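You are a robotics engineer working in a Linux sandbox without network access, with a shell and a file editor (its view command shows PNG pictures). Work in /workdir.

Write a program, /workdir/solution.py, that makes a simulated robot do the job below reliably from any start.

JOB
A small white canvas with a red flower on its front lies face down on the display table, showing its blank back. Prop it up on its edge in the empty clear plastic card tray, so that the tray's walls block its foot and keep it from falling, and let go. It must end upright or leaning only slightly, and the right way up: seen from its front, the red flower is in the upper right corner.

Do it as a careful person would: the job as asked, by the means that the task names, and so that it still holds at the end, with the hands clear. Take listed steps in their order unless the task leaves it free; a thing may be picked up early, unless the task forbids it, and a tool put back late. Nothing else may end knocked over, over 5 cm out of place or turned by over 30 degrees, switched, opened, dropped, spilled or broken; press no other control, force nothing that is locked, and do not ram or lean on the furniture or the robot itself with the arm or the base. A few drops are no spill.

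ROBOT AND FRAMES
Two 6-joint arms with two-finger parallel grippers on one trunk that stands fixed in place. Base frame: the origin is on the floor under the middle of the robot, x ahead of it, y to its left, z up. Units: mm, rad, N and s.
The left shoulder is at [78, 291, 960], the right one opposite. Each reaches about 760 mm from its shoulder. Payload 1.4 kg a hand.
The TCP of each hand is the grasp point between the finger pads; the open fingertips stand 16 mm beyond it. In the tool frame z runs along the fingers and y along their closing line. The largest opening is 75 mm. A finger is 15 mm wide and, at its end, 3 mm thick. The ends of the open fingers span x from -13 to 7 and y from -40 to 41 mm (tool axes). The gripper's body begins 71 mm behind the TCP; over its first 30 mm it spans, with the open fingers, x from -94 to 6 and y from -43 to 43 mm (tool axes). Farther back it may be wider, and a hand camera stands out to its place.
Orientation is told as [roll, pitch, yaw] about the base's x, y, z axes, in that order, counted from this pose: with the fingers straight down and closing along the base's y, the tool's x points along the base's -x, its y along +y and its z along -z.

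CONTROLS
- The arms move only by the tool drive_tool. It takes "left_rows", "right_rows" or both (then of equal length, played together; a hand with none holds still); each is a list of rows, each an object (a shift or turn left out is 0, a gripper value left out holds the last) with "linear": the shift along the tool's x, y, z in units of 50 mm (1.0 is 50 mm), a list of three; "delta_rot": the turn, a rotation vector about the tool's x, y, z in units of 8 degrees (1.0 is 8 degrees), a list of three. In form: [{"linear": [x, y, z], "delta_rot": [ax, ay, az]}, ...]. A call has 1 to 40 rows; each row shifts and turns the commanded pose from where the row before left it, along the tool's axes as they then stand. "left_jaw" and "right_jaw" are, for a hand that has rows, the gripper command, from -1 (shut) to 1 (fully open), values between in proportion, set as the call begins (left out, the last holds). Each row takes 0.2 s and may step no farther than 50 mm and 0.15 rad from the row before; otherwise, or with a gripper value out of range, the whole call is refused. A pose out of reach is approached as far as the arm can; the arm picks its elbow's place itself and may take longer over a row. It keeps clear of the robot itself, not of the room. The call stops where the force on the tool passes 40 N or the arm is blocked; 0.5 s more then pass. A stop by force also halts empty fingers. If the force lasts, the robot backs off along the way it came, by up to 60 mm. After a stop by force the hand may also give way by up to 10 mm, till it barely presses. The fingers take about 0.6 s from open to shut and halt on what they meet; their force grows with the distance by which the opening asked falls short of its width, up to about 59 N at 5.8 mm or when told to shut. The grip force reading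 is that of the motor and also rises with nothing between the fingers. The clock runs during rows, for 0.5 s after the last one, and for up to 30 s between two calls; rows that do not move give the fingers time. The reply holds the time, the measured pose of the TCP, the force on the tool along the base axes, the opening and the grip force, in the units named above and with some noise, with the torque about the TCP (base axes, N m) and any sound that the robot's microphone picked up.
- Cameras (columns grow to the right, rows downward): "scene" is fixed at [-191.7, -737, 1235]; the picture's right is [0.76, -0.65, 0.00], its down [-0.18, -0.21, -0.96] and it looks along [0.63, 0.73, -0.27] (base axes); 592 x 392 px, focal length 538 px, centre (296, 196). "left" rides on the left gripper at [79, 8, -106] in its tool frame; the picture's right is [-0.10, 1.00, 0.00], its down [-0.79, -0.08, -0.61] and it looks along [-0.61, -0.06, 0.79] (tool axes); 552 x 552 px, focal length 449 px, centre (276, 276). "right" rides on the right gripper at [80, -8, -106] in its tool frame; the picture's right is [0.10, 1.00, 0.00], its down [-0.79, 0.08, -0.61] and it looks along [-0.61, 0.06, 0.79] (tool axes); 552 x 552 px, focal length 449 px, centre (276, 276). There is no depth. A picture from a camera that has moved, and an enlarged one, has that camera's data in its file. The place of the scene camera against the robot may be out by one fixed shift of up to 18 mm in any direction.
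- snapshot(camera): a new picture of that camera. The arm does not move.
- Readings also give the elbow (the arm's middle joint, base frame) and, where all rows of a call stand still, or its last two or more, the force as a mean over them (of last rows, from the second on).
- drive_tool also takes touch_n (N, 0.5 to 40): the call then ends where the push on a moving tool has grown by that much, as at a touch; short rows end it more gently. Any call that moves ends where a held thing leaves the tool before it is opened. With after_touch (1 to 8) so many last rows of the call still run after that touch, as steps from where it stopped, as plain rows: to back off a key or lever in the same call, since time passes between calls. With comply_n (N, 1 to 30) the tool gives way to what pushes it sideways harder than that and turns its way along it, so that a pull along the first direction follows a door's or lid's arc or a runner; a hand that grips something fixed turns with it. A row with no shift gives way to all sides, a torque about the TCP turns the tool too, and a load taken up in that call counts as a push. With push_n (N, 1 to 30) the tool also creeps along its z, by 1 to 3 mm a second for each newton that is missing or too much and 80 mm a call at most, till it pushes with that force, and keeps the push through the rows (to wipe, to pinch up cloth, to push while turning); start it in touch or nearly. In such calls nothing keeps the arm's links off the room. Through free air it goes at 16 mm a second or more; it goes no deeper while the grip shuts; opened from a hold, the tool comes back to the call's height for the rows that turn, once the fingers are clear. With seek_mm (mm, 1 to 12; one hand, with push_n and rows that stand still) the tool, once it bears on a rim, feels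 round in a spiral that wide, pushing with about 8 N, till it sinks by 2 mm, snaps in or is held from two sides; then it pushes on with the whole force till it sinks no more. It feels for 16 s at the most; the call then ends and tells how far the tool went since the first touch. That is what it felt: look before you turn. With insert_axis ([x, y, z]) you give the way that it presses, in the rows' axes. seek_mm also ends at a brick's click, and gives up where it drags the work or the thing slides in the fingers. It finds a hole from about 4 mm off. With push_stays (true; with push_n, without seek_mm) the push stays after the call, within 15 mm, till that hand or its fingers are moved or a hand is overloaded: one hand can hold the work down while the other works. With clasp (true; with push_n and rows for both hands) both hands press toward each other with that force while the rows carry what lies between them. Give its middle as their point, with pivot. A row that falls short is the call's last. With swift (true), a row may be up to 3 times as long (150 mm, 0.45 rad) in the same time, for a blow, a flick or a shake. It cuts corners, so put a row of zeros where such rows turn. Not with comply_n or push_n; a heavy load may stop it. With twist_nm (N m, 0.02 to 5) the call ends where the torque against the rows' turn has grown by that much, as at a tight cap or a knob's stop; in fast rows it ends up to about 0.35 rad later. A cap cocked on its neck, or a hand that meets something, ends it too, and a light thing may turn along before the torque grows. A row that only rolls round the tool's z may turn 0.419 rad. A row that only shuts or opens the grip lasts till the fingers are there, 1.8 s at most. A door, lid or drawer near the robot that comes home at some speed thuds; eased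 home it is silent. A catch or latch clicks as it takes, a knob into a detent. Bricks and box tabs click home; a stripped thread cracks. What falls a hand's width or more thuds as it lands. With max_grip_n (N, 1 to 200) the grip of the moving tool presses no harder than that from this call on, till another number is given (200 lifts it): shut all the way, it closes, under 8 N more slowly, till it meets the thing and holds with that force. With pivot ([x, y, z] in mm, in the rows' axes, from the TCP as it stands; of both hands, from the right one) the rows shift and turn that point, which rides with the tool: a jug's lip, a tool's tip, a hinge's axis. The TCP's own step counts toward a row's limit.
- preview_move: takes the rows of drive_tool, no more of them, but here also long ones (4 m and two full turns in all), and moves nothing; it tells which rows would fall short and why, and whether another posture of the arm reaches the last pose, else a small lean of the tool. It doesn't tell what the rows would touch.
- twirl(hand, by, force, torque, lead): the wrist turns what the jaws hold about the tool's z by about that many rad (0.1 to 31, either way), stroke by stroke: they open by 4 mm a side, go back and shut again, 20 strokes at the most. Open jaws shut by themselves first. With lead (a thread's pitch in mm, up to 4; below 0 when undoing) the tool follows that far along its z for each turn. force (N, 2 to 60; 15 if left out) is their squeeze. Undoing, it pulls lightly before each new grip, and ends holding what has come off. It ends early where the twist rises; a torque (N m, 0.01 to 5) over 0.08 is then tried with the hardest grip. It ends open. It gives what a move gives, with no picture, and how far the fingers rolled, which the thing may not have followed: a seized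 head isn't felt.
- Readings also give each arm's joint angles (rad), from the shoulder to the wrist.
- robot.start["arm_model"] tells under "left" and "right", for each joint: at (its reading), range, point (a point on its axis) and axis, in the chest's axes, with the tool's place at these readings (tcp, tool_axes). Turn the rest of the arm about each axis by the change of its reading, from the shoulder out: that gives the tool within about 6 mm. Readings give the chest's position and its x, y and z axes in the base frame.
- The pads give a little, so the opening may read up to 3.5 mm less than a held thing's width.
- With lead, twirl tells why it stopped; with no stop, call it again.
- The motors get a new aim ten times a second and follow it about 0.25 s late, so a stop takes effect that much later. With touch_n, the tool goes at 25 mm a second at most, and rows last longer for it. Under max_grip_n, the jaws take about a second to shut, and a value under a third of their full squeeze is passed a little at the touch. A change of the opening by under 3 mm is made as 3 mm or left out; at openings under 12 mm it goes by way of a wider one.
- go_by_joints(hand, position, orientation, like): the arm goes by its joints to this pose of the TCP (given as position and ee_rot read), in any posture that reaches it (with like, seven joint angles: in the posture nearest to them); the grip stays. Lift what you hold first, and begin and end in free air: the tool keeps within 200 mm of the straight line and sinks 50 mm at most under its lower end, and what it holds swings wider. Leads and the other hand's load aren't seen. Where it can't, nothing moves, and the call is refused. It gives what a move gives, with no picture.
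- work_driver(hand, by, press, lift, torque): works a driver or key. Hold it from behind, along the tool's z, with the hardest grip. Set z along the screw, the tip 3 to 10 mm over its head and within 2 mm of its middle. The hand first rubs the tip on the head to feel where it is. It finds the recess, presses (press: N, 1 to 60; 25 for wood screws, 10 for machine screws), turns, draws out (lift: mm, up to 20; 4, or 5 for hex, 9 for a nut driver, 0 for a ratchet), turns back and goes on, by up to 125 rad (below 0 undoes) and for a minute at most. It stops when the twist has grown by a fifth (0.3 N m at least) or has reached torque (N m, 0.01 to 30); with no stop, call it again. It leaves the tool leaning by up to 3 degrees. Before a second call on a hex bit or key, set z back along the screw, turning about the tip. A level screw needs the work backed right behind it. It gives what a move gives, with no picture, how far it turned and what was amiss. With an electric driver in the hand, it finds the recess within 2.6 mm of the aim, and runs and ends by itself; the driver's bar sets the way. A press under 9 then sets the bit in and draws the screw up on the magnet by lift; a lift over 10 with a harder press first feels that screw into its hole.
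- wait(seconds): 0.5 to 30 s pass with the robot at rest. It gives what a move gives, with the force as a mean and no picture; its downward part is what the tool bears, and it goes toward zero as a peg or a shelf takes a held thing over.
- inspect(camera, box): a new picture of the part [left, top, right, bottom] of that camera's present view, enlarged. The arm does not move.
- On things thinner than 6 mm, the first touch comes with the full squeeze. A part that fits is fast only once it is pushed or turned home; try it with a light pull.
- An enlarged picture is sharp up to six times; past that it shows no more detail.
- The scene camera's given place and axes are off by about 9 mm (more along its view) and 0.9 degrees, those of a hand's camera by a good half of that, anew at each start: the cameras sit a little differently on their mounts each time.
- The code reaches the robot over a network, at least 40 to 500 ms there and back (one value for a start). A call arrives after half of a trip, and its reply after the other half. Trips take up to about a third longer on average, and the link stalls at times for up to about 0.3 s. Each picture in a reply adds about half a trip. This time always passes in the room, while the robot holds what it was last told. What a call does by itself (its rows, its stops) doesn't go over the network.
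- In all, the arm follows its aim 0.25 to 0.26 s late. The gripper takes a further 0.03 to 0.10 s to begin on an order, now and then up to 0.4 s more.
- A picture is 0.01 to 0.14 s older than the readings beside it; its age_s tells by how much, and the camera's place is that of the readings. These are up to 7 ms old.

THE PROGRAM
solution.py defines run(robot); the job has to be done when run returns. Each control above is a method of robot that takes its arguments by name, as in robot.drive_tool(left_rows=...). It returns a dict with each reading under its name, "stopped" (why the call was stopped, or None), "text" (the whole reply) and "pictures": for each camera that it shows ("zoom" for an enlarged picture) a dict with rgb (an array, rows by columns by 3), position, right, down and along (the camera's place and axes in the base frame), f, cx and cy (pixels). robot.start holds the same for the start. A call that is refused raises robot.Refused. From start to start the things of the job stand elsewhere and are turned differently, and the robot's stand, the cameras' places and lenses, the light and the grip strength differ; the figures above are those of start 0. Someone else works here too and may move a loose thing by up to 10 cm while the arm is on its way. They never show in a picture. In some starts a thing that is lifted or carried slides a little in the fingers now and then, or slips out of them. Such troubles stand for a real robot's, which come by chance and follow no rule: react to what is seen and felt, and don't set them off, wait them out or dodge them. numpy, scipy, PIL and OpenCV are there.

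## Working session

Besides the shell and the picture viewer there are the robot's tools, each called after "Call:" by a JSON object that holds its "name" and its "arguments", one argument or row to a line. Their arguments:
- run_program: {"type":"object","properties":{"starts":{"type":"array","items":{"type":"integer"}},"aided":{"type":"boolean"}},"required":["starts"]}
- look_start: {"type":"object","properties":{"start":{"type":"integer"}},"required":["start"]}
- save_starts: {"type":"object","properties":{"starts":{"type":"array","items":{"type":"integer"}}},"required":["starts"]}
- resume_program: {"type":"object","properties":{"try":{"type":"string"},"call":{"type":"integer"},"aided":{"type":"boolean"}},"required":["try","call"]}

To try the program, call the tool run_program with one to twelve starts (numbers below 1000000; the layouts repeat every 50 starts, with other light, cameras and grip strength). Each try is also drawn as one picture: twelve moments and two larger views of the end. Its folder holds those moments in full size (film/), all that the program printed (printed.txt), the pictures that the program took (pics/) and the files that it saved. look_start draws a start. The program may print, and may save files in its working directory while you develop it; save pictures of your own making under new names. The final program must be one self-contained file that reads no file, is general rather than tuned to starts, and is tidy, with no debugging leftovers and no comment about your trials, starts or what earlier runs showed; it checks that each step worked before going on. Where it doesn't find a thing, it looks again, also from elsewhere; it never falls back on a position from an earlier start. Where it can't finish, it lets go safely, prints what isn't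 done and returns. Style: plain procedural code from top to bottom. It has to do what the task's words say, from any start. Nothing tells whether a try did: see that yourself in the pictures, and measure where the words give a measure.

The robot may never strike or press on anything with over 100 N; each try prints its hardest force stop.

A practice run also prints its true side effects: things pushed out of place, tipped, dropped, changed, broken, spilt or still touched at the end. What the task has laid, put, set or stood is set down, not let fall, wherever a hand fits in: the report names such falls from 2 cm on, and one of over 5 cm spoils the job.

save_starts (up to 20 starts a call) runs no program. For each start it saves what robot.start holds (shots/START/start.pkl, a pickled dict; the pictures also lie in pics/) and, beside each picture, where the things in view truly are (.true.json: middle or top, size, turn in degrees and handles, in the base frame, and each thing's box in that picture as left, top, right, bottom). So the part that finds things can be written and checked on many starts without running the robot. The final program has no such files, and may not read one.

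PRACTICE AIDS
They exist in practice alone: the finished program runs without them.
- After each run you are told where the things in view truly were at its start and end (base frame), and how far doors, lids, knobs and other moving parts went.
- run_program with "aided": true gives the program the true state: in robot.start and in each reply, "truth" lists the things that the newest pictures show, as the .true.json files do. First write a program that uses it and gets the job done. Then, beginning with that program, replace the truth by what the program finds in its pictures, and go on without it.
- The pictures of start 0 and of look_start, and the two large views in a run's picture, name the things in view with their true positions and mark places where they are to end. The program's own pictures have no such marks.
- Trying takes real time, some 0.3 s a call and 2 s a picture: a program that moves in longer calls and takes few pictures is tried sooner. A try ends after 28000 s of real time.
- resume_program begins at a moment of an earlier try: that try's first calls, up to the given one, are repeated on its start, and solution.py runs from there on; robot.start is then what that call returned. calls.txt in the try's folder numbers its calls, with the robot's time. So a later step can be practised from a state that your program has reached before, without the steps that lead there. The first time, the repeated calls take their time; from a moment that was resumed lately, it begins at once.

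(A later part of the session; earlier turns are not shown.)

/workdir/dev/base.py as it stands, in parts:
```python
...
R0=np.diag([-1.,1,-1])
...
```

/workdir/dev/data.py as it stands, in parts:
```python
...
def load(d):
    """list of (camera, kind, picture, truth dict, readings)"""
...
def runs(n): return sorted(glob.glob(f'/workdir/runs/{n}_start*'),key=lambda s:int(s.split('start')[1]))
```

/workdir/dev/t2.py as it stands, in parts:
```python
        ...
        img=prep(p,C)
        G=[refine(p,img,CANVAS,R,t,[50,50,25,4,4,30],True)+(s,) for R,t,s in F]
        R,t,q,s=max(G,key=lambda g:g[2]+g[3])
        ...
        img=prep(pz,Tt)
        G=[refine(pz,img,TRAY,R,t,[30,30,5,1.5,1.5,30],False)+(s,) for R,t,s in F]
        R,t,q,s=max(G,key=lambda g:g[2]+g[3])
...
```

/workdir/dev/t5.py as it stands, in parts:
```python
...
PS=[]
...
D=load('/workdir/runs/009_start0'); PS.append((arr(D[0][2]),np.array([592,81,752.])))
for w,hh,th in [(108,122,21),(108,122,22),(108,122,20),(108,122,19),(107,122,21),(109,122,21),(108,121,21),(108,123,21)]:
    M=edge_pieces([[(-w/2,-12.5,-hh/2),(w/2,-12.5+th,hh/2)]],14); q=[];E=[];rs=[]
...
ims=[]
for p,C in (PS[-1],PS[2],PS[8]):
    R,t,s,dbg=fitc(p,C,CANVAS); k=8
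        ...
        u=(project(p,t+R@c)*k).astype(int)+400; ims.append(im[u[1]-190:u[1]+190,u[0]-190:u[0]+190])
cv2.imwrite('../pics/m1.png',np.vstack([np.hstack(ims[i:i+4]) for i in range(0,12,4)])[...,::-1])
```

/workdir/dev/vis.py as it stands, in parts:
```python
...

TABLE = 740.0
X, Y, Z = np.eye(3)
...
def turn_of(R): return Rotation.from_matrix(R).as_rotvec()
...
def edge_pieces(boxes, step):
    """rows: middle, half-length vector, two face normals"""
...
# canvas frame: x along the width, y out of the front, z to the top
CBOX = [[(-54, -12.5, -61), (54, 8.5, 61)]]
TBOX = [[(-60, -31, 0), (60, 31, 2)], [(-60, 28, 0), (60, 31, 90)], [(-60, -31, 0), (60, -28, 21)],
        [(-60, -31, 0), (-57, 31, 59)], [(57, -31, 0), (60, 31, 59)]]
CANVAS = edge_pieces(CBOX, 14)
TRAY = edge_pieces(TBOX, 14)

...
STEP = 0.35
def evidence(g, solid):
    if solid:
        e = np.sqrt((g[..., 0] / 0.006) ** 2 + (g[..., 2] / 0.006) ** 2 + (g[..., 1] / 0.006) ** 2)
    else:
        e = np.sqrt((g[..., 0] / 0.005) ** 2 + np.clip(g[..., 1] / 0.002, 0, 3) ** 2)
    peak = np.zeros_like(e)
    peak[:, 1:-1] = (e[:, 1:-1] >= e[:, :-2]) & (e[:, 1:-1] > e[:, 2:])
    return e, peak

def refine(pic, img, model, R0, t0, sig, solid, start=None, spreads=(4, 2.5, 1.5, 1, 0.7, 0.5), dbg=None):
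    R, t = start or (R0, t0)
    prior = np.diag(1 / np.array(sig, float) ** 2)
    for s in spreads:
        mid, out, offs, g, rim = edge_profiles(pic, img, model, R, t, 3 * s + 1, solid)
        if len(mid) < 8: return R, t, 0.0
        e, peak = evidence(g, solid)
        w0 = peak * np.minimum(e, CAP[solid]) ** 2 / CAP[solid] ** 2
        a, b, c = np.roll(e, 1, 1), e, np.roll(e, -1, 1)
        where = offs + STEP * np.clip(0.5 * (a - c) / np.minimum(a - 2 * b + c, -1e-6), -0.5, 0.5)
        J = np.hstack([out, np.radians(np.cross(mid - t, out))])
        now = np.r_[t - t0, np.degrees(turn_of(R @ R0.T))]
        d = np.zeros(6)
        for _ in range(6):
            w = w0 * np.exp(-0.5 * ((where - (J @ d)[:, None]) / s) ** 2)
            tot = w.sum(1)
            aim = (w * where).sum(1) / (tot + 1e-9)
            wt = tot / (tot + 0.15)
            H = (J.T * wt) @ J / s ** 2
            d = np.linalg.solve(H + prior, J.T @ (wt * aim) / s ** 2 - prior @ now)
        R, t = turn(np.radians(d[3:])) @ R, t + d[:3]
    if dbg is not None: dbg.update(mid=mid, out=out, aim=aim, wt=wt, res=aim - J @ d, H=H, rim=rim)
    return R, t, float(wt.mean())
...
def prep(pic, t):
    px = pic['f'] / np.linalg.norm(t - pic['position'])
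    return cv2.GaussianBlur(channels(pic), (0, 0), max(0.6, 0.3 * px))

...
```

View /workdir/pics/m1.png

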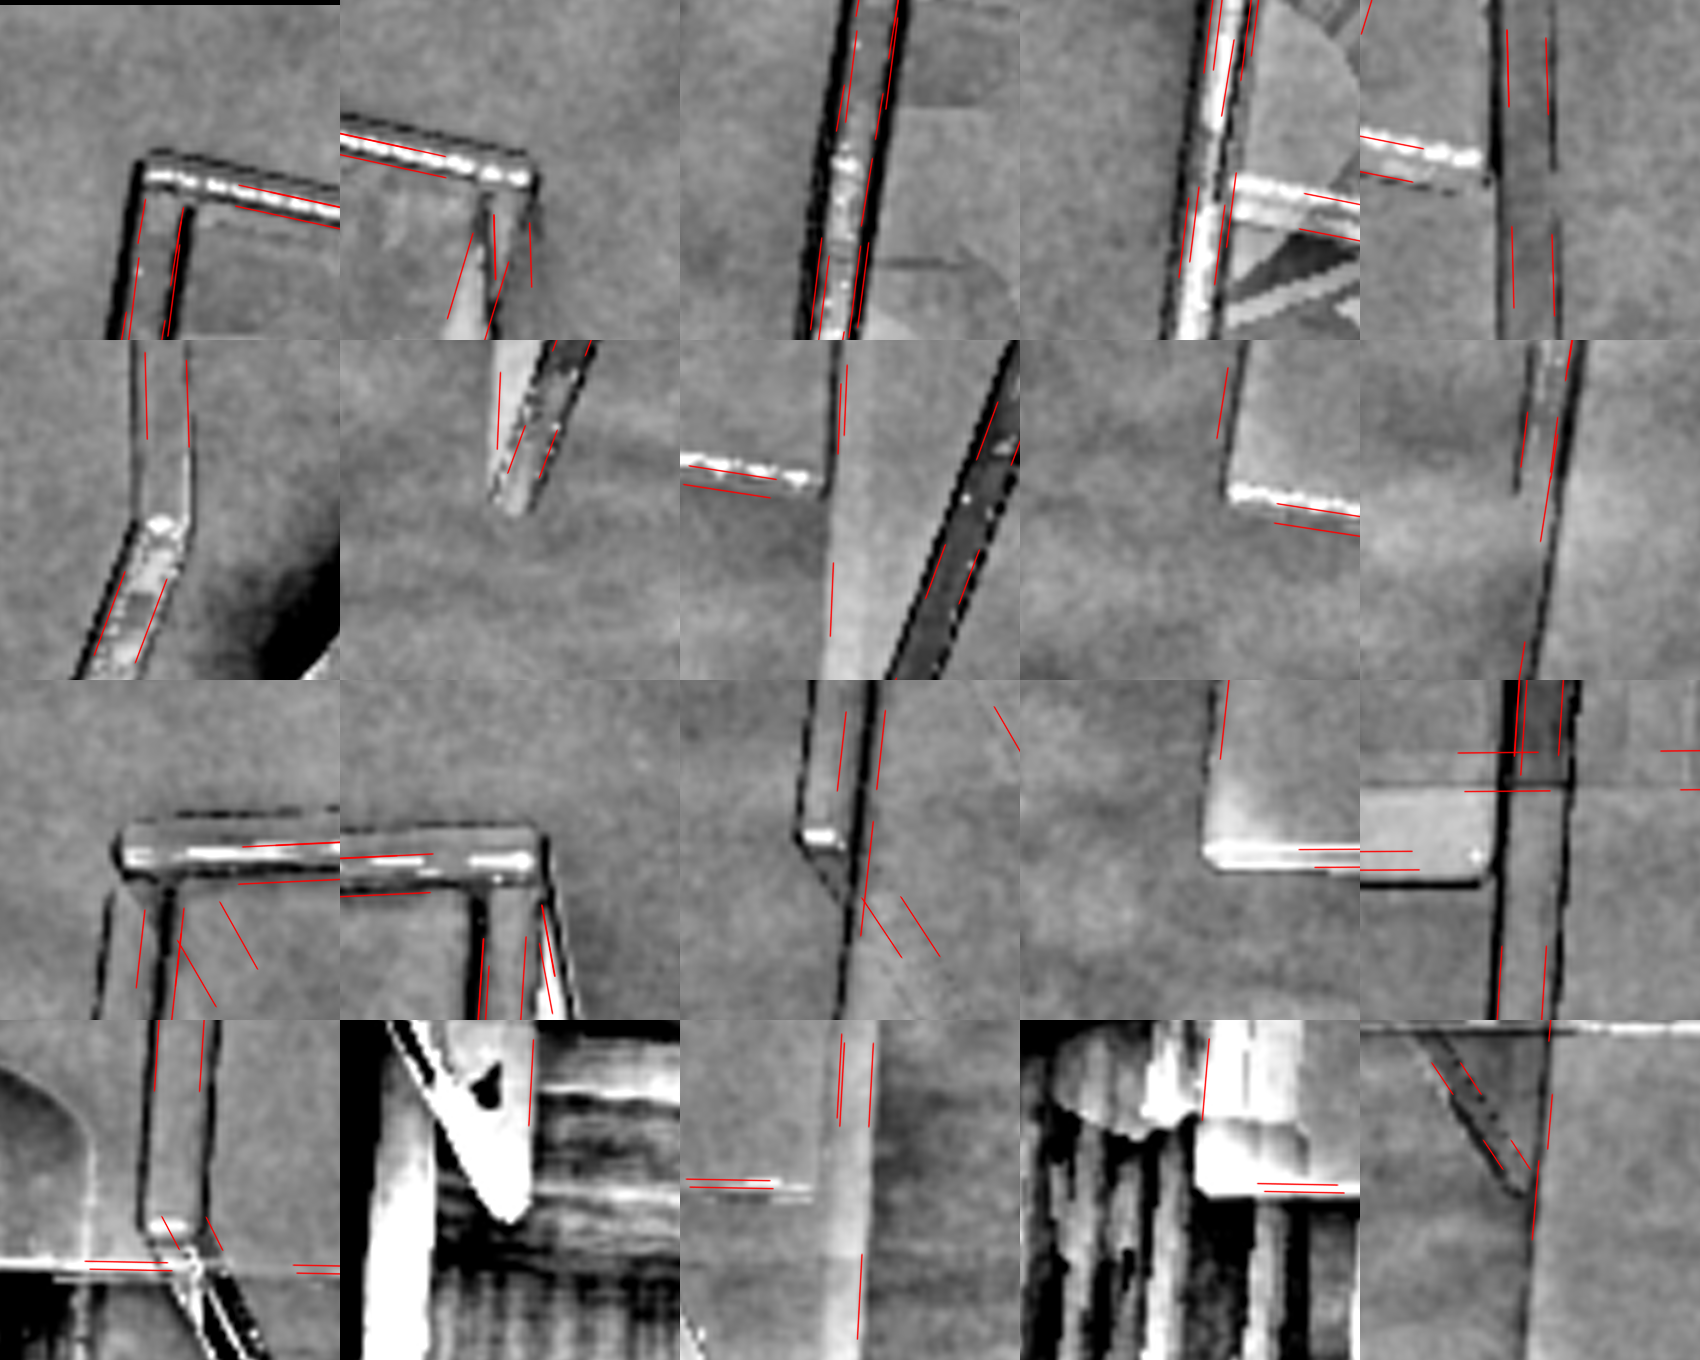

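```bash
cd /workdir/dev && python3 - <<'EOF'
s=open('t5.py').read()
s=s.replace("[(108,122,21),(108,122,22),(108,122,20),(108,122,19),(107,122,21),(109,122,21),(108,121,21),(108,123,21)]","[(108,122,22),(108,122,23),(107,121,22),(107,121,21.5),(107,121.5,21.7)]")
s=s.replace("for p,C in (PS[-1],PS[2],PS[8]):","CANVAS=edge_pieces([[(-54,-12.5,-61),(54,9.5,61)]],14)\nfor p,C in (PS[-1],PS[1]):").replace("range(0,12,4)","range(0,8,4)")
open('t5.py','w').write(s)
EOF
python3 t5.py
```

```text
108 122 22 0.846 0.144 [ 1.88 -0.26  0.04  0.56]
108 122 23 0.836 0.191 [ 3.19 -0.13  0.03  0.54]
107 121 22 0.847 0.148 [-1.38 -0.25  0.04  0.58]
107 121 21.5 0.847 0.145 [-1.94 -0.29  0.04  0.59]
107 121.5 21.7 0.847 0.146 [-0.82 -0.3  -0.04  0.66]
```

View /workdir/pics/m1.png

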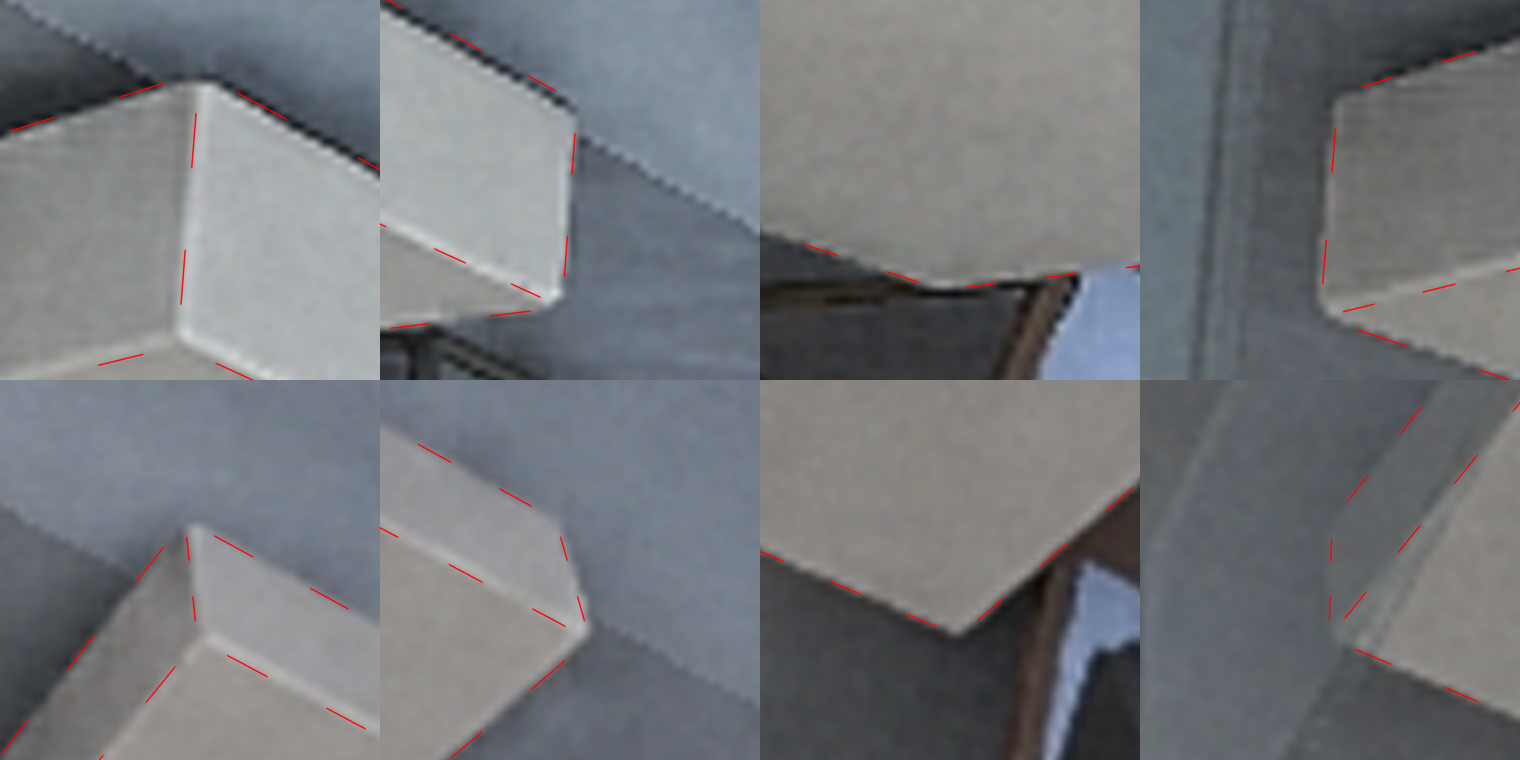

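```bash
cd /workdir/dev && python3 - <<'EOF'
s=open('vis.py').read()
s=s.replace("CBOX = [[(-54, -12.5, -61), (54, 8.5, 61)]]","CBOX = [[(-53.7, -12.3, -60.7), (53.7, 9.3, 60.7)]]")
s=s.replace("""TBOX = [[(-60, -31, 0), (60, 31, 2)], [(-60, 28, 0), (60, 31, 90)], [(-60, -31, 0), (60, -28, 21)],
        [(-60, -31, 0), (-57, 31, 59)], [(57, -31, 0), (60, 31, 59)]]""","""def tboxes(zf=1.5,xf=60,yf=31,yb=29.75,xb=59.5,hb=89.5,hl=21,xe=58.75,ye=28.5,he=59.5):
    return [[(-xf,-yf,zf),(xf,yf,zf)],[(-xb,yb,2),(xb,yb,hb)],[(-xb,-yb,2),(xb,-yb,hl)],[(-xe,-ye,2),(-xe,ye,he)],[(xe,-ye,2),(xe,ye,he)]]
def tmodel(**k):
    M=edge_pieces(tboxes(**k),14); return M[M[:,0,2]!=2]""")
s=s.replace("TRAY = edge_pieces(TBOX, 14)","TRAY = tmodel()")
s=s.replace("""        e = np.sqrt((g[..., 0] / 0.005) ** 2 + np.clip(g[..., 1] / 0.002, 0, 3) ** 2)
""","""        e = np.minimum((g[..., 0] / PAR['gl']) ** 2, PAR['clip']) + np.clip(g[..., 1] / PAR['gc'], 0, 3) ** 2
        e = np.sqrt(gaussian_filter1d(e, PAR['sm'] / STEP, axis=1, mode='nearest'))
""")
s=s.replace("TABLE = 740.0","from scipy.ndimage import gaussian_filter1d\nPAR=dict(gl=0.005,gc=0.002,sm=0.9,clip=100)\nTABLE = 740.0")
s=s.replace("3 * s + 1, solid","3 * s + 3, solid")
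open('vis.py','w').write(s)
s=open('t2.py').read()
s=s.replace("G=[refine(p,img,CANVAS,R,t,[50,50,25,4,4,30],True)","G=[refine(p,img,CANVAS,R,t,[50,50,25,4,4,30],True,spreads=(4,4,2.5,1.5,1,.7,.5))").replace("[30,30,5,1.5,1.5,30],False)","[30,30,5,1.5,1.5,30],False,spreads=(4,2.5,1.5,1,.8,.7))")
open('t2.py','w').write(s)
EOF
python3 t2.py
cat > t3.py <<'EOF'
from vis import *; import pickle,vis
np.set_printoptions(precision=2,suppress=True,linewidth=200)
OUT=pickle.load(open('/tmp/tray.pkl','rb'))
IM=[prep(o[1],o[5]) for o in OUT]
def ev(M,sig=[30,30,20,3,3,30],show=False):
    q=[];E=[];res={}
    for (p,pz,R,t,Rt,Tt),img in zip(OUT,IM):
        dbg={}
        R,t,s=refine(pz,img,M,Rt,Tt,sig,False,spreads=(2.5,1.5,1,.8,.7),dbg=dbg)
        ray=Tt-pz['position'];ray/=np.linalg.norm(ray);side=np.cross(ray,Z);side/=np.linalg.norm(side)
        q.append(s);E.append(np.r_[(t-Tt)@ray,(t-Tt)@side,(t-Tt)@np.cross(side,ray),np.degrees(turn_of(R@Rt.T))])
    E=np.array(E)
    return round(np.mean(q),3),np.median(E,0),1.48*np.median(abs(E-np.median(E,0)),0),abs(E).max(0)
if __name__=='__main__':
    print(ev(TRAY))
    for k,vs in dict(sm=(.5,1.3),gc=(.001,.004,1),clip=(25,1000),gl=(.003,.01,.02)).items():
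        for v in vs:
            o=PAR[k];PAR[k]=v;print(k,v,ev(TRAY));PAR[k]=o
    for k,vs in dict(zf=(.8,2.2),xf=(59.3,60.7),yf=(30.3,31.7),yb=(29,30.5),xb=(58.8,60.2),hb=(88.8,90.2),hl=(20,22,23),xe=(58,59.5),ye=(27.8,29.2),he=(58.8,60.2,61)).items():
        print(k,[(v,ev(tmodel(**{k:v}))[0]) for v in vs])
EOF
python3 t3.py | sed 's/np.float64//g; s/array//g'
```

```text
_start1 |[ 0.5 -1.9  0. ][-2.  -0.9 -1.2] q0.63 s0.58 2nd 0.78 |[ 1.6 -0.8 -0.9][ 0.3 -1.5  0.3] q0.68 s0.56 2nd 0.93 |[ 1.  -0.2  0.4][ 0.4 -1.2  0.7] q0.71 s0.56 2nd 1.04
_start2 |[  92.7 -139.8    0.1][-1.2  0.1 16.5] q0.81 s0.50 2nd 1.30 |[ 3.3 -0.5 -2.5][ 0.3 -0.8  0.7] q0.70 s0.52 2nd 1.14 |[  44.  -212.1   -6.5][  0.4   0.9 -36.7] q0.58 s0.49 2nd 1.06
_start3 |[ 0.6  0.  -1.7][-0.4 -0.9  0. ] q0.75 s0.50 2nd 0.77 |[-1.3 -0.7  1.1][-0.8 -1.2  0.1] q0.68 s0.43 2nd 0.51 |[ 1.8 -2.  -1.9][-0.3 -1.1  0.7] q0.65 s0.50 2nd 0.83
_start4 |[-1.7 -0.8  2.1][-0.9 -0.3 -1. ] q0.71 s0.51 2nd 0.99 |[ 7.  -6.3 -6.6][ 0.5 -2.2  0.6] q0.66 s0.49 2nd 1.09 |[ 8.1 -5.8 -2.8][ 1.4 -2.5  0.8] q0.70 s0.49 2nd 1.02
_start5 |[-2.  -1.2  3. ][-1.2 -0.3 -0.4] q0.69 s0.58 2nd 0.82 |[ 3.4 -2.9 -4.2][-0.3 -0.3 -0.3] q0.65 s0.53 2nd 0.84 |[ 4.2 -6.6 -3.4][-1.2 -0.1 -0.6] q0.61 s0.48 2nd 0.90
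_start7 |[-2.  -0.7  3.1][-0.6 -0.5 -0.8] q0.77 s0.52 2nd 1.01 |[ 1.1 -0.9 -1.4][ 0.4 -1.3 -0.2] q0.68 s0.45 2nd 1.00 |[ 89.9 -81.   -0.5][ -1.7   0.1 -12.8] q0.59 s0.55 2nd 1.01
start11 |[0.2 0.8 0.5][ 0.3 -0.6  1. ] q0.69 s0.58 2nd 0.93 |[ 6.  -7.3 -6.4][-0.8 -0.4 -0.3] q0.66 s0.43 2nd 0.42 |[ 5.2 -6.8 -5. ][-1.   0.  -0.5] q0.66 s0.56 2nd 0.83
start16 |[ 3.7  1.  -2.5][ 0.  -0.  -0.2] q0.76 s0.43 2nd 1.19 |[   8.8 -146.3    0.7][  1.4   3.  -99.6] q0.54 s0.54 2nd 1.04 |[   3.2 -186.    -3.6][-0.   1.6 75.5] q0.57 s0.43 2nd 0.96
start21 |[-1.9 -0.3  2.9][-0.7 -0.  -1.3] q0.68 s0.49 2nd 0.89 |[ 1.5 -1.2 -0.5][ 0.  -0.9 -0.7] q0.68 s0.47 2nd 0.95 |[-7.8  2.2  9.9][-2.   2.3 -3. ] q0.77 s0.50 2nd 0.91
start25 |[ 1.2 -1.5 -0.3][-0.5 -0.3 -1.4] q0.78 s0.59 2nd 0.85 |[ -41. -205.    0.][  0.   0. -41.] q0.00 s0.49 2nd 0.47 |[ 56.3 -16.7   9.3][ -0.1   0.6 -12.6] q0.40 s0.44 2nd 0.81
start33 |[ 3.1  7.9 -2.1][   1.6    2.8 -173.3] q0.55 s0.48 2nd 0.93 |[  8.5 166.   -0.3][ -1.    0.  -17.5] q0.79 s0.42 2nd 1.14 |[-0.6 -0.5  2.2][ 0.3 -0.3 -0.1] q0.71 s0.39 2nd 0.75
start37 |[-0.2 -2.6  1. ][-1.4 -0.4 -1.7] q0.67 s0.51 2nd 0.98 |[ 3.9 -3.5 -3. ][ 0.7 -0.9 -0.6] q0.75 s0.44 2nd 0.91 |[128.1 -48.8  -6.2][ -0.1  -0.9 -28.2] q0.46 s0.48 2nd 0.89
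((0.691), ([ 2.09,  0.05,  0.66, -0.07, -0.67, -0.19]), ([6.09, 1.05, 0.88, 0.81, 0.77, 0.85]), ([30.06,  5.19,  4.  ,  5.25,  2.63,  5.32]))
sm 0.5 ((0.755), ([ 2.93,  0.26,  0.9 , -0.03, -0.74, -0.18]), ([7.17, 1.24, 0.95, 1.02, 1.13, 0.9 ]), ([30.7 ,  5.13,  4.32,  6.68,  2.64,  8.11]))
sm 1.3 ((0.661), ([ 2.4 ,  0.07,  0.68,  0.02, -0.6 , -0.14]), ([6.06, 1.07, 0.7 , 0.88, 0.74, 0.6 ]), ([28.9 ,  5.11,  3.9 ,  5.79,  2.58,  6.4 ]))
gc 0.001 ((0.7), ([ 2.34,  0.16,  0.79,  0.04, -0.56, -0.12]), ([5.72, 1.05, 0.85, 0.9 , 0.64, 0.92]), ([29.9 ,  5.27,  3.95,  7.6 ,  2.73,  5.42]))
gc 0.004 ((0.685), ([ 2.66,  0.08,  0.62, -0.16, -0.77, -0.15]), ([6.71, 1.09, 0.83, 0.86, 0.75, 0.98]), ([30.21,  5.22,  3.94,  5.55,  2.72,  6.42]))
gc 1 ((0.679), ([ 2.51,  0.1 ,  0.63, -0.21, -0.83, -0.16]), ([5.34, 1.12, 0.86, 0.96, 0.77, 0.87]), ([30.65,  5.12,  4.02,  5.39,  2.69,  6.19]))
clip 25 ((0.682), ([ 2.98,  0.03,  0.71,  0.03, -0.67, -0.14]), ([5.67, 1.2 , 0.71, 0.73, 0.78, 0.64]), ([29.17,  5.01,  4.05,  5.63,  2.65,  6.1 ]))
clip 1000 ((0.679), ([ 1.67,  0.12,  0.71, -0.29, -0.75, -0.14]), ([6.09, 1.12, 0.85, 0.84, 0.69, 0.84]), ([28.45,  5.19,  4.21,  5.27,  2.42,  6.09]))
gl 0.003 ((0.723), ([ 3.51,  0.14,  0.64, -0.05, -0.63, -0.2 ]), ([6.28, 1.25, 0.8 , 0.88, 0.86, 0.87]), ([30.89,  5.08,  3.98,  5.2 ,  2.84,  5.32]))
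gl 0.01 ((0.602), ([ 0.79, -0.11,  0.72, -0.16, -0.86, -0.09]), ([5.24, 1.1 , 0.87, 0.68, 0.72, 0.88]), ([26.49,  5.28,  4.24,  5.61,  2.32,  6.27]))
gl 0.02 ((0.491), ([-0.15, -0.24,  0.84, -0.09, -1.01,  0.14]), ([4.91, 1.01, 0.63, 0.6 , 0.8 , 0.58]), ([23.97,  5.54,  4.21,  2.39,  5.53,  2.87]))
zf [(0.8, (0.693)), (2.2, (0.685))]
xf [(59.3, (0.697)), (60.7, (0.681))]
yf [(30.3, (0.705)), (31.7, (0.667))]
yb [(29, (0.682)), (30.5, (0.691))]
xb [(58.8, (0.691)), (60.2, (0.689))]
hb [(88.8, (0.69)), (90.2, (0.693))]
hl [(20, (0.686)), (22, (0.691)), (23, (0.682))]
xe [(58, (0.674)), (59.5, (0.699))]
ye [(27.8, (0.688)), (29.2, (0.69))]
he [(58.8, (0.686)), (60.2, (0.693)), (61, (0.691))]
```

```bash
cd /workdir/dev && cat > vis.py <<'EOF'
import itertools

import cv2
import numpy as np
from scipy.ndimage import gaussian_filter1d
from scipy.spatial.transform import Rotation

X, Y, Z = np.eye(3)
TABLE = 740.0
HALF = np.array([54.0, 12.5, 61.0])
STEP = 0.35


def turn(v):
    return cv2.Rodrigues(np.asarray(v, float))[0]


def turn_of(R):
    return Rotation.from_matrix(R).as_rotvec()


def about(axis, degrees):
    return turn(np.radians(degrees) * axis)


def unit(v):
    return v / (np.linalg.norm(v, axis=-1, keepdims=True) + 1e-12)


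def edge_pieces(boxes, step):
    pieces = []
    for lo, hi in np.array(boxes, float):
        for k in range(3):
            i, j = (k + 1) % 3, (k + 2) % 3
            count = round((hi[k] - lo[k]) / step)
            for si, sj, n in itertools.product((-1, 1), (-1, 1), range(count)):
                where = np.zeros(3)
                where[[i, j, k]] = (si + 1) / 2, (sj + 1) / 2, (n + 0.5) / count
                axes = np.eye(3)
                pieces.append([lo + where * (hi - lo), axes[k] * (hi[k] - lo[k]) / count / 2, si * axes[i], sj * axes[j]])
    return np.array(pieces)


def tboxes(zf=1.2,xf=59.5,yf=30.5,yb=30,xb=59.5,hb=89.8,hl=21.5,xe=59,ye=28.5,he=60):
    return [[(-xf,-yf,zf),(xf,yf,zf)],[(-xb,yb,2),(xb,yb,hb)],[(-xb,-yb,2),(xb,-yb,hl)],[(-xe,-ye,2),(-xe,ye,he)],[(xe,-ye,2),(xe,ye,he)]]
def tmodel(step=20,**k):
    M=edge_pieces(tboxes(**k),step); return M[M[:,0,2]!=2]
CANVAS = edge_pieces([[(-53.7, -12.3, -60.7), (53.7, 9.3, 60.7)]], 16)
TRAY = tmodel()
FACE_DOWN = about(X, -90)


def project(pic, points):
    d = points - pic['position']
    depth = np.maximum(d @ pic['along'], 1.0)
    return np.stack([pic['cx'] + pic['f'] * (d @ pic['right']) / depth,
                     pic['cy'] + pic['f'] * (d @ pic['down']) / depth], -1)


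def sample(pic, image, points):
    uv = (project(pic, points) - 0.5).reshape(len(points), -1, 2).astype(np.float32)
    values = cv2.remap(image, uv, None, cv2.INTER_LINEAR, borderMode=cv2.BORDER_CONSTANT, borderValue=[np.nan] * 4)
    return values.reshape(points.shape[:-1] + image.shape[2:])


def channels(pic, where, blur):
    r, g, b = np.log(pic['rgb'].astype(np.float32) + 10).transpose(2, 0, 1)
    pixels = pic['f'] / np.linalg.norm(where - pic['position'])
    return cv2.GaussianBlur(np.dstack([(r + g + b) / 3, g - 0.75 * r - 0.25 * b, r - b]), (0, 0), max(0.6, blur * pixels))


def seen_pieces(pic, model, R, t, inner):
    mid, half, n1, n2 = (model @ R.T).transpose(1, 0, 2)
    mid = mid + t
    ray = unit(mid - pic['position'])
    first, second = (n1 * ray).sum(1) < 0, (n2 * ray).sum(1) < 0
    across = np.cross(half, ray)
    keep = ((first | second) if inner else (first != second)) & (np.linalg.norm(across, axis=1) > 2)
    across = unit(across) * np.sign((across * (n1 + n2)).sum(1))[:, None]
    return mid[keep], half[keep], across[keep]


def grid(centre, reach, step):
    g = np.arange(-reach, reach + 0.1, step)
    return centre + np.stack(np.meshgrid(g, g, [0.0]), -1).reshape(-1, 3)


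def search(pic, model, feature, turns, spots, gap, count):
    centre = spots.mean(0)
    score = []
    for R in turns:
        mid, _, across = seen_pieces(pic, model, R, centre, False)
        points = spots[:, None] + (mid - centre)
        contrast = sample(pic, feature, points - gap * across) - sample(pic, feature, points + gap * across)
        score.append(np.nan_to_num(np.clip(contrast, -1, 1)).mean(1))
    score = np.array(score)
    found = []
    for _ in range(count):
        k, i = np.unravel_index(score.argmax(), score.shape)
        found.append((turns[k], spots[i], score[k, i]))
        alike = np.einsum('kij,ij->k', np.array(turns), turns[k]) > 1 + 2 * np.cos(np.radians(20))
        score[np.ix_(alike, np.linalg.norm(spots - spots[i], axis=1) < 15)] = -1
    return found


PAR=dict(gl=0.01,gc=0.003,sm=1.0,clip=40,cap=4.,ccap=10.)
def edge_strength(pic, image, model, R, t, reach):
    mid, half, across = seen_pieces(pic, model, R, t, model is CANVAS)
    offsets = np.arange(-round(reach / STEP) - 3, round(reach / STEP) + 4) * STEP
    points = (mid[:, None, None] + offsets[:, None, None] * across[:, None, None]
              + np.linspace(-0.9, 0.9, 24)[:, None] * half[:, None, None])
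    strip = sample(pic, image, points).mean(2)
    slope = np.nan_to_num(strip[:, :-6][:, :] * 0 + strip[:, 2:-4] - strip[:, 4:-2])
    if model is CANVAS:
        strength = np.linalg.norm(slope, axis=2) / 0.006 / PAR['ccap']
    else:
        energy = np.minimum((slope[..., 0] / PAR['gl']) ** 2, PAR['clip']) + np.clip(slope[..., 1] / PAR['gc'], 0, 3) ** 2
        strength = np.sqrt(gaussian_filter1d(energy, PAR['sm'] / STEP, axis=1, mode='nearest')) / PAR['cap']
    return mid, across, offsets[3:-3], strength


def refine(pic, image, model, R0, t0, loose, spreads=(4, 4, 2.5, 1.5, 1, 0.7, 0.7), start=None):
    R, t = start or (R0, t0)
    prior = np.diag(1 / np.square(loose))
    for spread in spreads:
        mid, across, offsets, strength = edge_strength(pic, image, model, R, t, 3 * spread + 3)
        before, after = np.roll(strength, 1, 1), np.roll(strength, -1, 1)
        peaks = (strength >= before) * (strength > after) * np.minimum(strength, 1) ** 2
        peaks[:, [0, -1]] = 0
        at = offsets + STEP * np.clip(0.5 * (before - after) / np.minimum(before - 2 * strength + after, -1e-6), -0.5, 0.5)
        J = np.hstack([across, np.radians(np.cross(mid - t, across))])
        drift = np.r_[t - t0, np.degrees(turn_of(R @ R0.T))]
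        step = np.zeros(6)
        for _ in range(6):
            near = peaks * np.exp(-0.5 * ((at - (J @ step)[:, None]) / spread) ** 2)
            total = near.sum(1)
            weight = total / (total + 0.15) / spread ** 2
            aim = (near * at).sum(1) / (total + 1e-9)
            step = np.linalg.solve((J.T * weight) @ J + prior, J.T @ (weight * aim) - prior @ drift)
        R, t = turn(np.radians(step[3:])) @ R, t + step[:3]
    _, _, offsets, strength = edge_strength(pic, image, model, R, t, 8)
    energy = strength ** 2 + 0.003
    here = energy[:, np.abs(offsets) < 0.8].mean(1)
    return R, t, float(np.log(0.3 + 0.7 * here / np.quantile(energy, 0.6, axis=1)).clip(max=2).mean())


def canvas_feature(pic, where):
    image = channels(pic, where, 2.8)
    return (image[..., 0] + 0.5 * image[..., 2]) / 0.25


def tray_feature(pic, where):
    fine, wide = channels(pic, where, 1.6), channels(pic, where, 4)
    busy = cv2.blur(np.abs(fine - wide) @ np.float32([1 / 0.12, 1 / 0.03, 1 / 0.04]), (5, 5))
    return np.where(busy < 1, fine[..., 1] / 0.015, np.float32(np.nan))


def find_edge(pic, canvas):
    along = np.arange(-260, 261, 4.0)
    back = np.arange(-220, 30, 0.5)
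    image = channels(pic, canvas, 1.0)[..., 0]
    best = (-1, None, None)
    for degrees in np.arange(-15, 15.1, 0.5):
        inward, side = about(Z, degrees)[:, :2].T
        origin = np.r_[canvas[:2], TABLE]
        rows = sample(pic, image, origin + back[:, None, None] * inward + along[:, None] * side)
        jump = np.nan_to_num(np.clip((rows[:-8] - rows[8:]) / 0.15, -1, 1) * 0.7 + 0.3 * np.clip((rows[:-8] - rows[8:]) / 0.6, -1, 1))
        score = np.abs(jump.mean(1))
        if score.max() > best[0]:
            best = (score.max(), origin + back[score.argmax() + 4] * inward, inward)
    return best


def draw(pic, model, R, t, solid, im=None, col=(255, 0, 0), k=1):
    if im is None: im = cv2.resize(pic['rgb'], None, fx=k, fy=k)
    mid, half, out = seen_pieces(pic, model, R, t, solid)
    for a, b in zip(project(pic, mid - .4 * half), project(pic, mid + .4 * half)):
        cv2.line(im, tuple(((a * k - .5) * 16).astype(int)), tuple(((b * k - .5) * 16).astype(int)), col, 1, cv2.LINE_AA, 4)
    return im
def arr(pic): return {k: np.array(v) if k != 'file' else v for k, v in pic.items()}
EOF
cat > t2.py <<'EOF'
from vis import *; from data import *; import time,sys,pickle
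np.set_printoptions(precision=0,suppress=True,linewidth=200)
OUT=[]
for d in runs('011'):
    D=load(d); o=d[-3:]
    for i,j in ((1,2),(0,3),(4,5)):
        h,tag,p,T,cur=D[i]; p=arr(p); C=np.array(T['red flower canvas']['centre']); pz=arr(D[j][2])
        c0=np.array([660,0,752.5])
        F=search(p,CANVAS,canvas_feature(p,c0),[about(Z,a)@FACE_DOWN for a in range(-90,90,8)],grid(c0,220,6),7,5)
        img=channels(p,C,.3)
        G=[refine(p,img,CANVAS,R,t,[50,50,25,4,4,30]) for R,t,s in F]
        R,t,q=max(G,key=lambda g:g[2]); q2=max([g[2] for g in G if np.linalg.norm(g[1]-t)>20]+[0])
        o+=f' || C{np.linalg.norm(t-C):3.0f} {q:.1f}/{q2:.1f}'
        Q=about(Z,T['red flower canvas']['yaw']-180)@FACE_DOWN@R.T
        for pp in (p,pz):
            pp['position']=np.r_[C[:2],752.5]+Q@(pp['position']-t)
            for k in('right','down','along'): pp[k]=Q@pp[k]
        s,e,n=find_edge(p,C); o+=f' E{e[0]-C[0]+54:4.0f} {np.degrees(n[1]):4.1f} {s:.2f}'
        tt=T['right card tray']; Tt=np.r_[tt['top'][:2],740.]; Rt=about(Z,tt['yaw'])
        F=search(p,TRAY,tray_feature(p,c0),[about(Z,a) for a in range(0,360,8)],grid(np.array([660,-80,740.]),160,5),4,6)
        rank=[k for k,f in enumerate(F) if np.linalg.norm(f[1]-Tt)<25 and np.linalg.norm(turn_of(f[0]@Rt.T))<.3]
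        img=channels(pz,Tt,.3)
        G=[refine(pz,img,TRAY,R,t,[30,30,5,1.5,1.5,30]) for R,t,s in F]
        R,t,q=max(G,key=lambda g:g[2]); q2=max([g[2] for g in G if np.linalg.norm(g[1]-t)>10 or np.linalg.norm(turn_of(g[0]@R.T))>.2]+[0])
        OUT.append((p,pz,R,t,Rt,Tt))
        o+=f' T r{(rank+["-"])[0]} {F[0][2]:.2f} {np.linalg.norm(t-Tt):3.0f} {np.degrees(np.linalg.norm(turn_of(R@Rt.T))):3.0f} {q:.2f}/{q2:.2f}'
    print(o)
pickle.dump(OUT,open('/tmp/tray.pkl','wb'))
EOF
time python3 t2.py
```

```text
rt1 || C 11 2.0/1.3 E  12  0.0 0.42 T r0 0.55   2   2 1.17/0.69 || C 15 1.3/0.8 E  13 -0.5 0.33 T r0 0.54   1   1 1.07/0.77 || C324 0.8/0.4 E  10  4.5 0.12 T r- 0.34 184 143 0.00/0.00
rt2 || C  8 2.0/1.5 E  10  0.0 0.59 T r0 0.49   4   1 1.16/0.82 || C 21 1.9/1.4 E  16 -1.5 0.43 T r0 0.45   5   1 1.05/0.82 || C 23 1.1/1.1 E-127  9.0 0.32 T r0 0.45   9   1 1.34/1.08
rt3 || C 10 1.9/1.3 E  12  0.0 0.50 T r0 0.49   1   1 1.18/0.88 || C 22 1.9/0.9 E  12  0.0 0.56 T r0 0.42   2   2 1.27/0.49 || C209 0.8/0.8 E  81 -5.5 0.54 T r- 0.27 235 172 0.27/0.23
rt4 || C 11 2.0/1.4 E  11  0.0 0.59 T r0 0.43   3   1 1.21/0.14 || C 30 1.9/1.4 E  15 -1.0 0.45 T r2 0.42  10   2 1.04/0.86 || C 33 1.2/1.1 E  17 -1.5 0.29 T r3 0.48   8   2 0.91/0.75
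rt5 || C 23 2.0/1.1 E  10  0.0 0.59 T r0 0.53   2   1 1.07/0.59 || C 16 1.9/1.4 E  16 -1.5 0.41 T r0 0.34   3   1 0.97/0.51 || C240 1.1/1.1 E   9  9.5 0.67 T r- 0.33 246   2 0.37/0.24
rt7 || C 24 2.0/1.5 E  12  0.0 0.65 T r0 0.47   4   1 1.40/0.85 || C 13 1.7/1.2 E  12  0.0 0.47 T r0 0.45   1   1 0.83/0.76 || C234 1.0/1.0 E   5 10.4 0.60 T r- 0.30 207 168 0.21/0.17
t11 || C  7 1.9/1.3 E  12  0.0 0.45 T r0 0.59   1   1 1.08/0.70 || C 17 1.9/0.7 E  12  0.0 0.58 T r0 0.34   9   1 1.29/0.45 || C160 0.7/0.6 E  73 -4.0 0.57 T r- 0.36 186   5 0.51/0.44
t16 || C  5 1.9/1.5 E  10  0.0 0.61 T r0 0.40   1   1 1.24/0.94 || C 35 1.2/1.1 E  14 -0.5 0.41 T r0 0.39   1   1 1.33/0.99 || C249 0.7/0.7 E-105 -1.5 0.18 T r- 0.22  77 133 0.00/0.00
t21 || C 20 1.9/1.3 E  12  0.0 0.64 T r0 0.49   4   1 1.30/0.87 || C 10 1.9/1.3 E  12  0.0 0.53 T r0 0.41   4   1 0.94/0.31 || C241 0.6/0.3 E-115 -4.5 0.17 T r- 0.32 132 134 0.16/0.04
t25 || C  9 2.0/1.5 E  11 -0.5 0.60 T r0 0.50   2   1 1.28/0.63 || C 20 2.0/1.6 E  17 -2.0 0.41 T r0 0.34   6   1 1.20/0.99 || C212 0.6/0.5 E  10  0.0 0.09 T r- 0.38 184  22 0.39/0.38
t33 || C  6 1.9/1.4 E  12 -0.5 0.48 T r1 0.41  48  91 0.64/0.64 || C 29 1.9/1.4 E  14 -1.0 0.42 T r0 0.41   2   1 1.38/0.42 || C 33 1.1/1.0 E -94 12.4 0.42 T r0 0.36   5   2 1.46/0.59
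t37 || C 13 1.8/1.2 E  13 -0.5 0.47 T r0 0.41   2   2 1.16/0.86 || C 16 1.9/1.2 E  13 -0.5 0.56 T r0 0.45   5   1 1.31/0.36 || C 58 0.8/0.7 E -22  1.0 0.21 T r- 0.37 167  88 1.42/0.39
real	0m49.895s
user	0m44.335s
sys	0m8.938s
```

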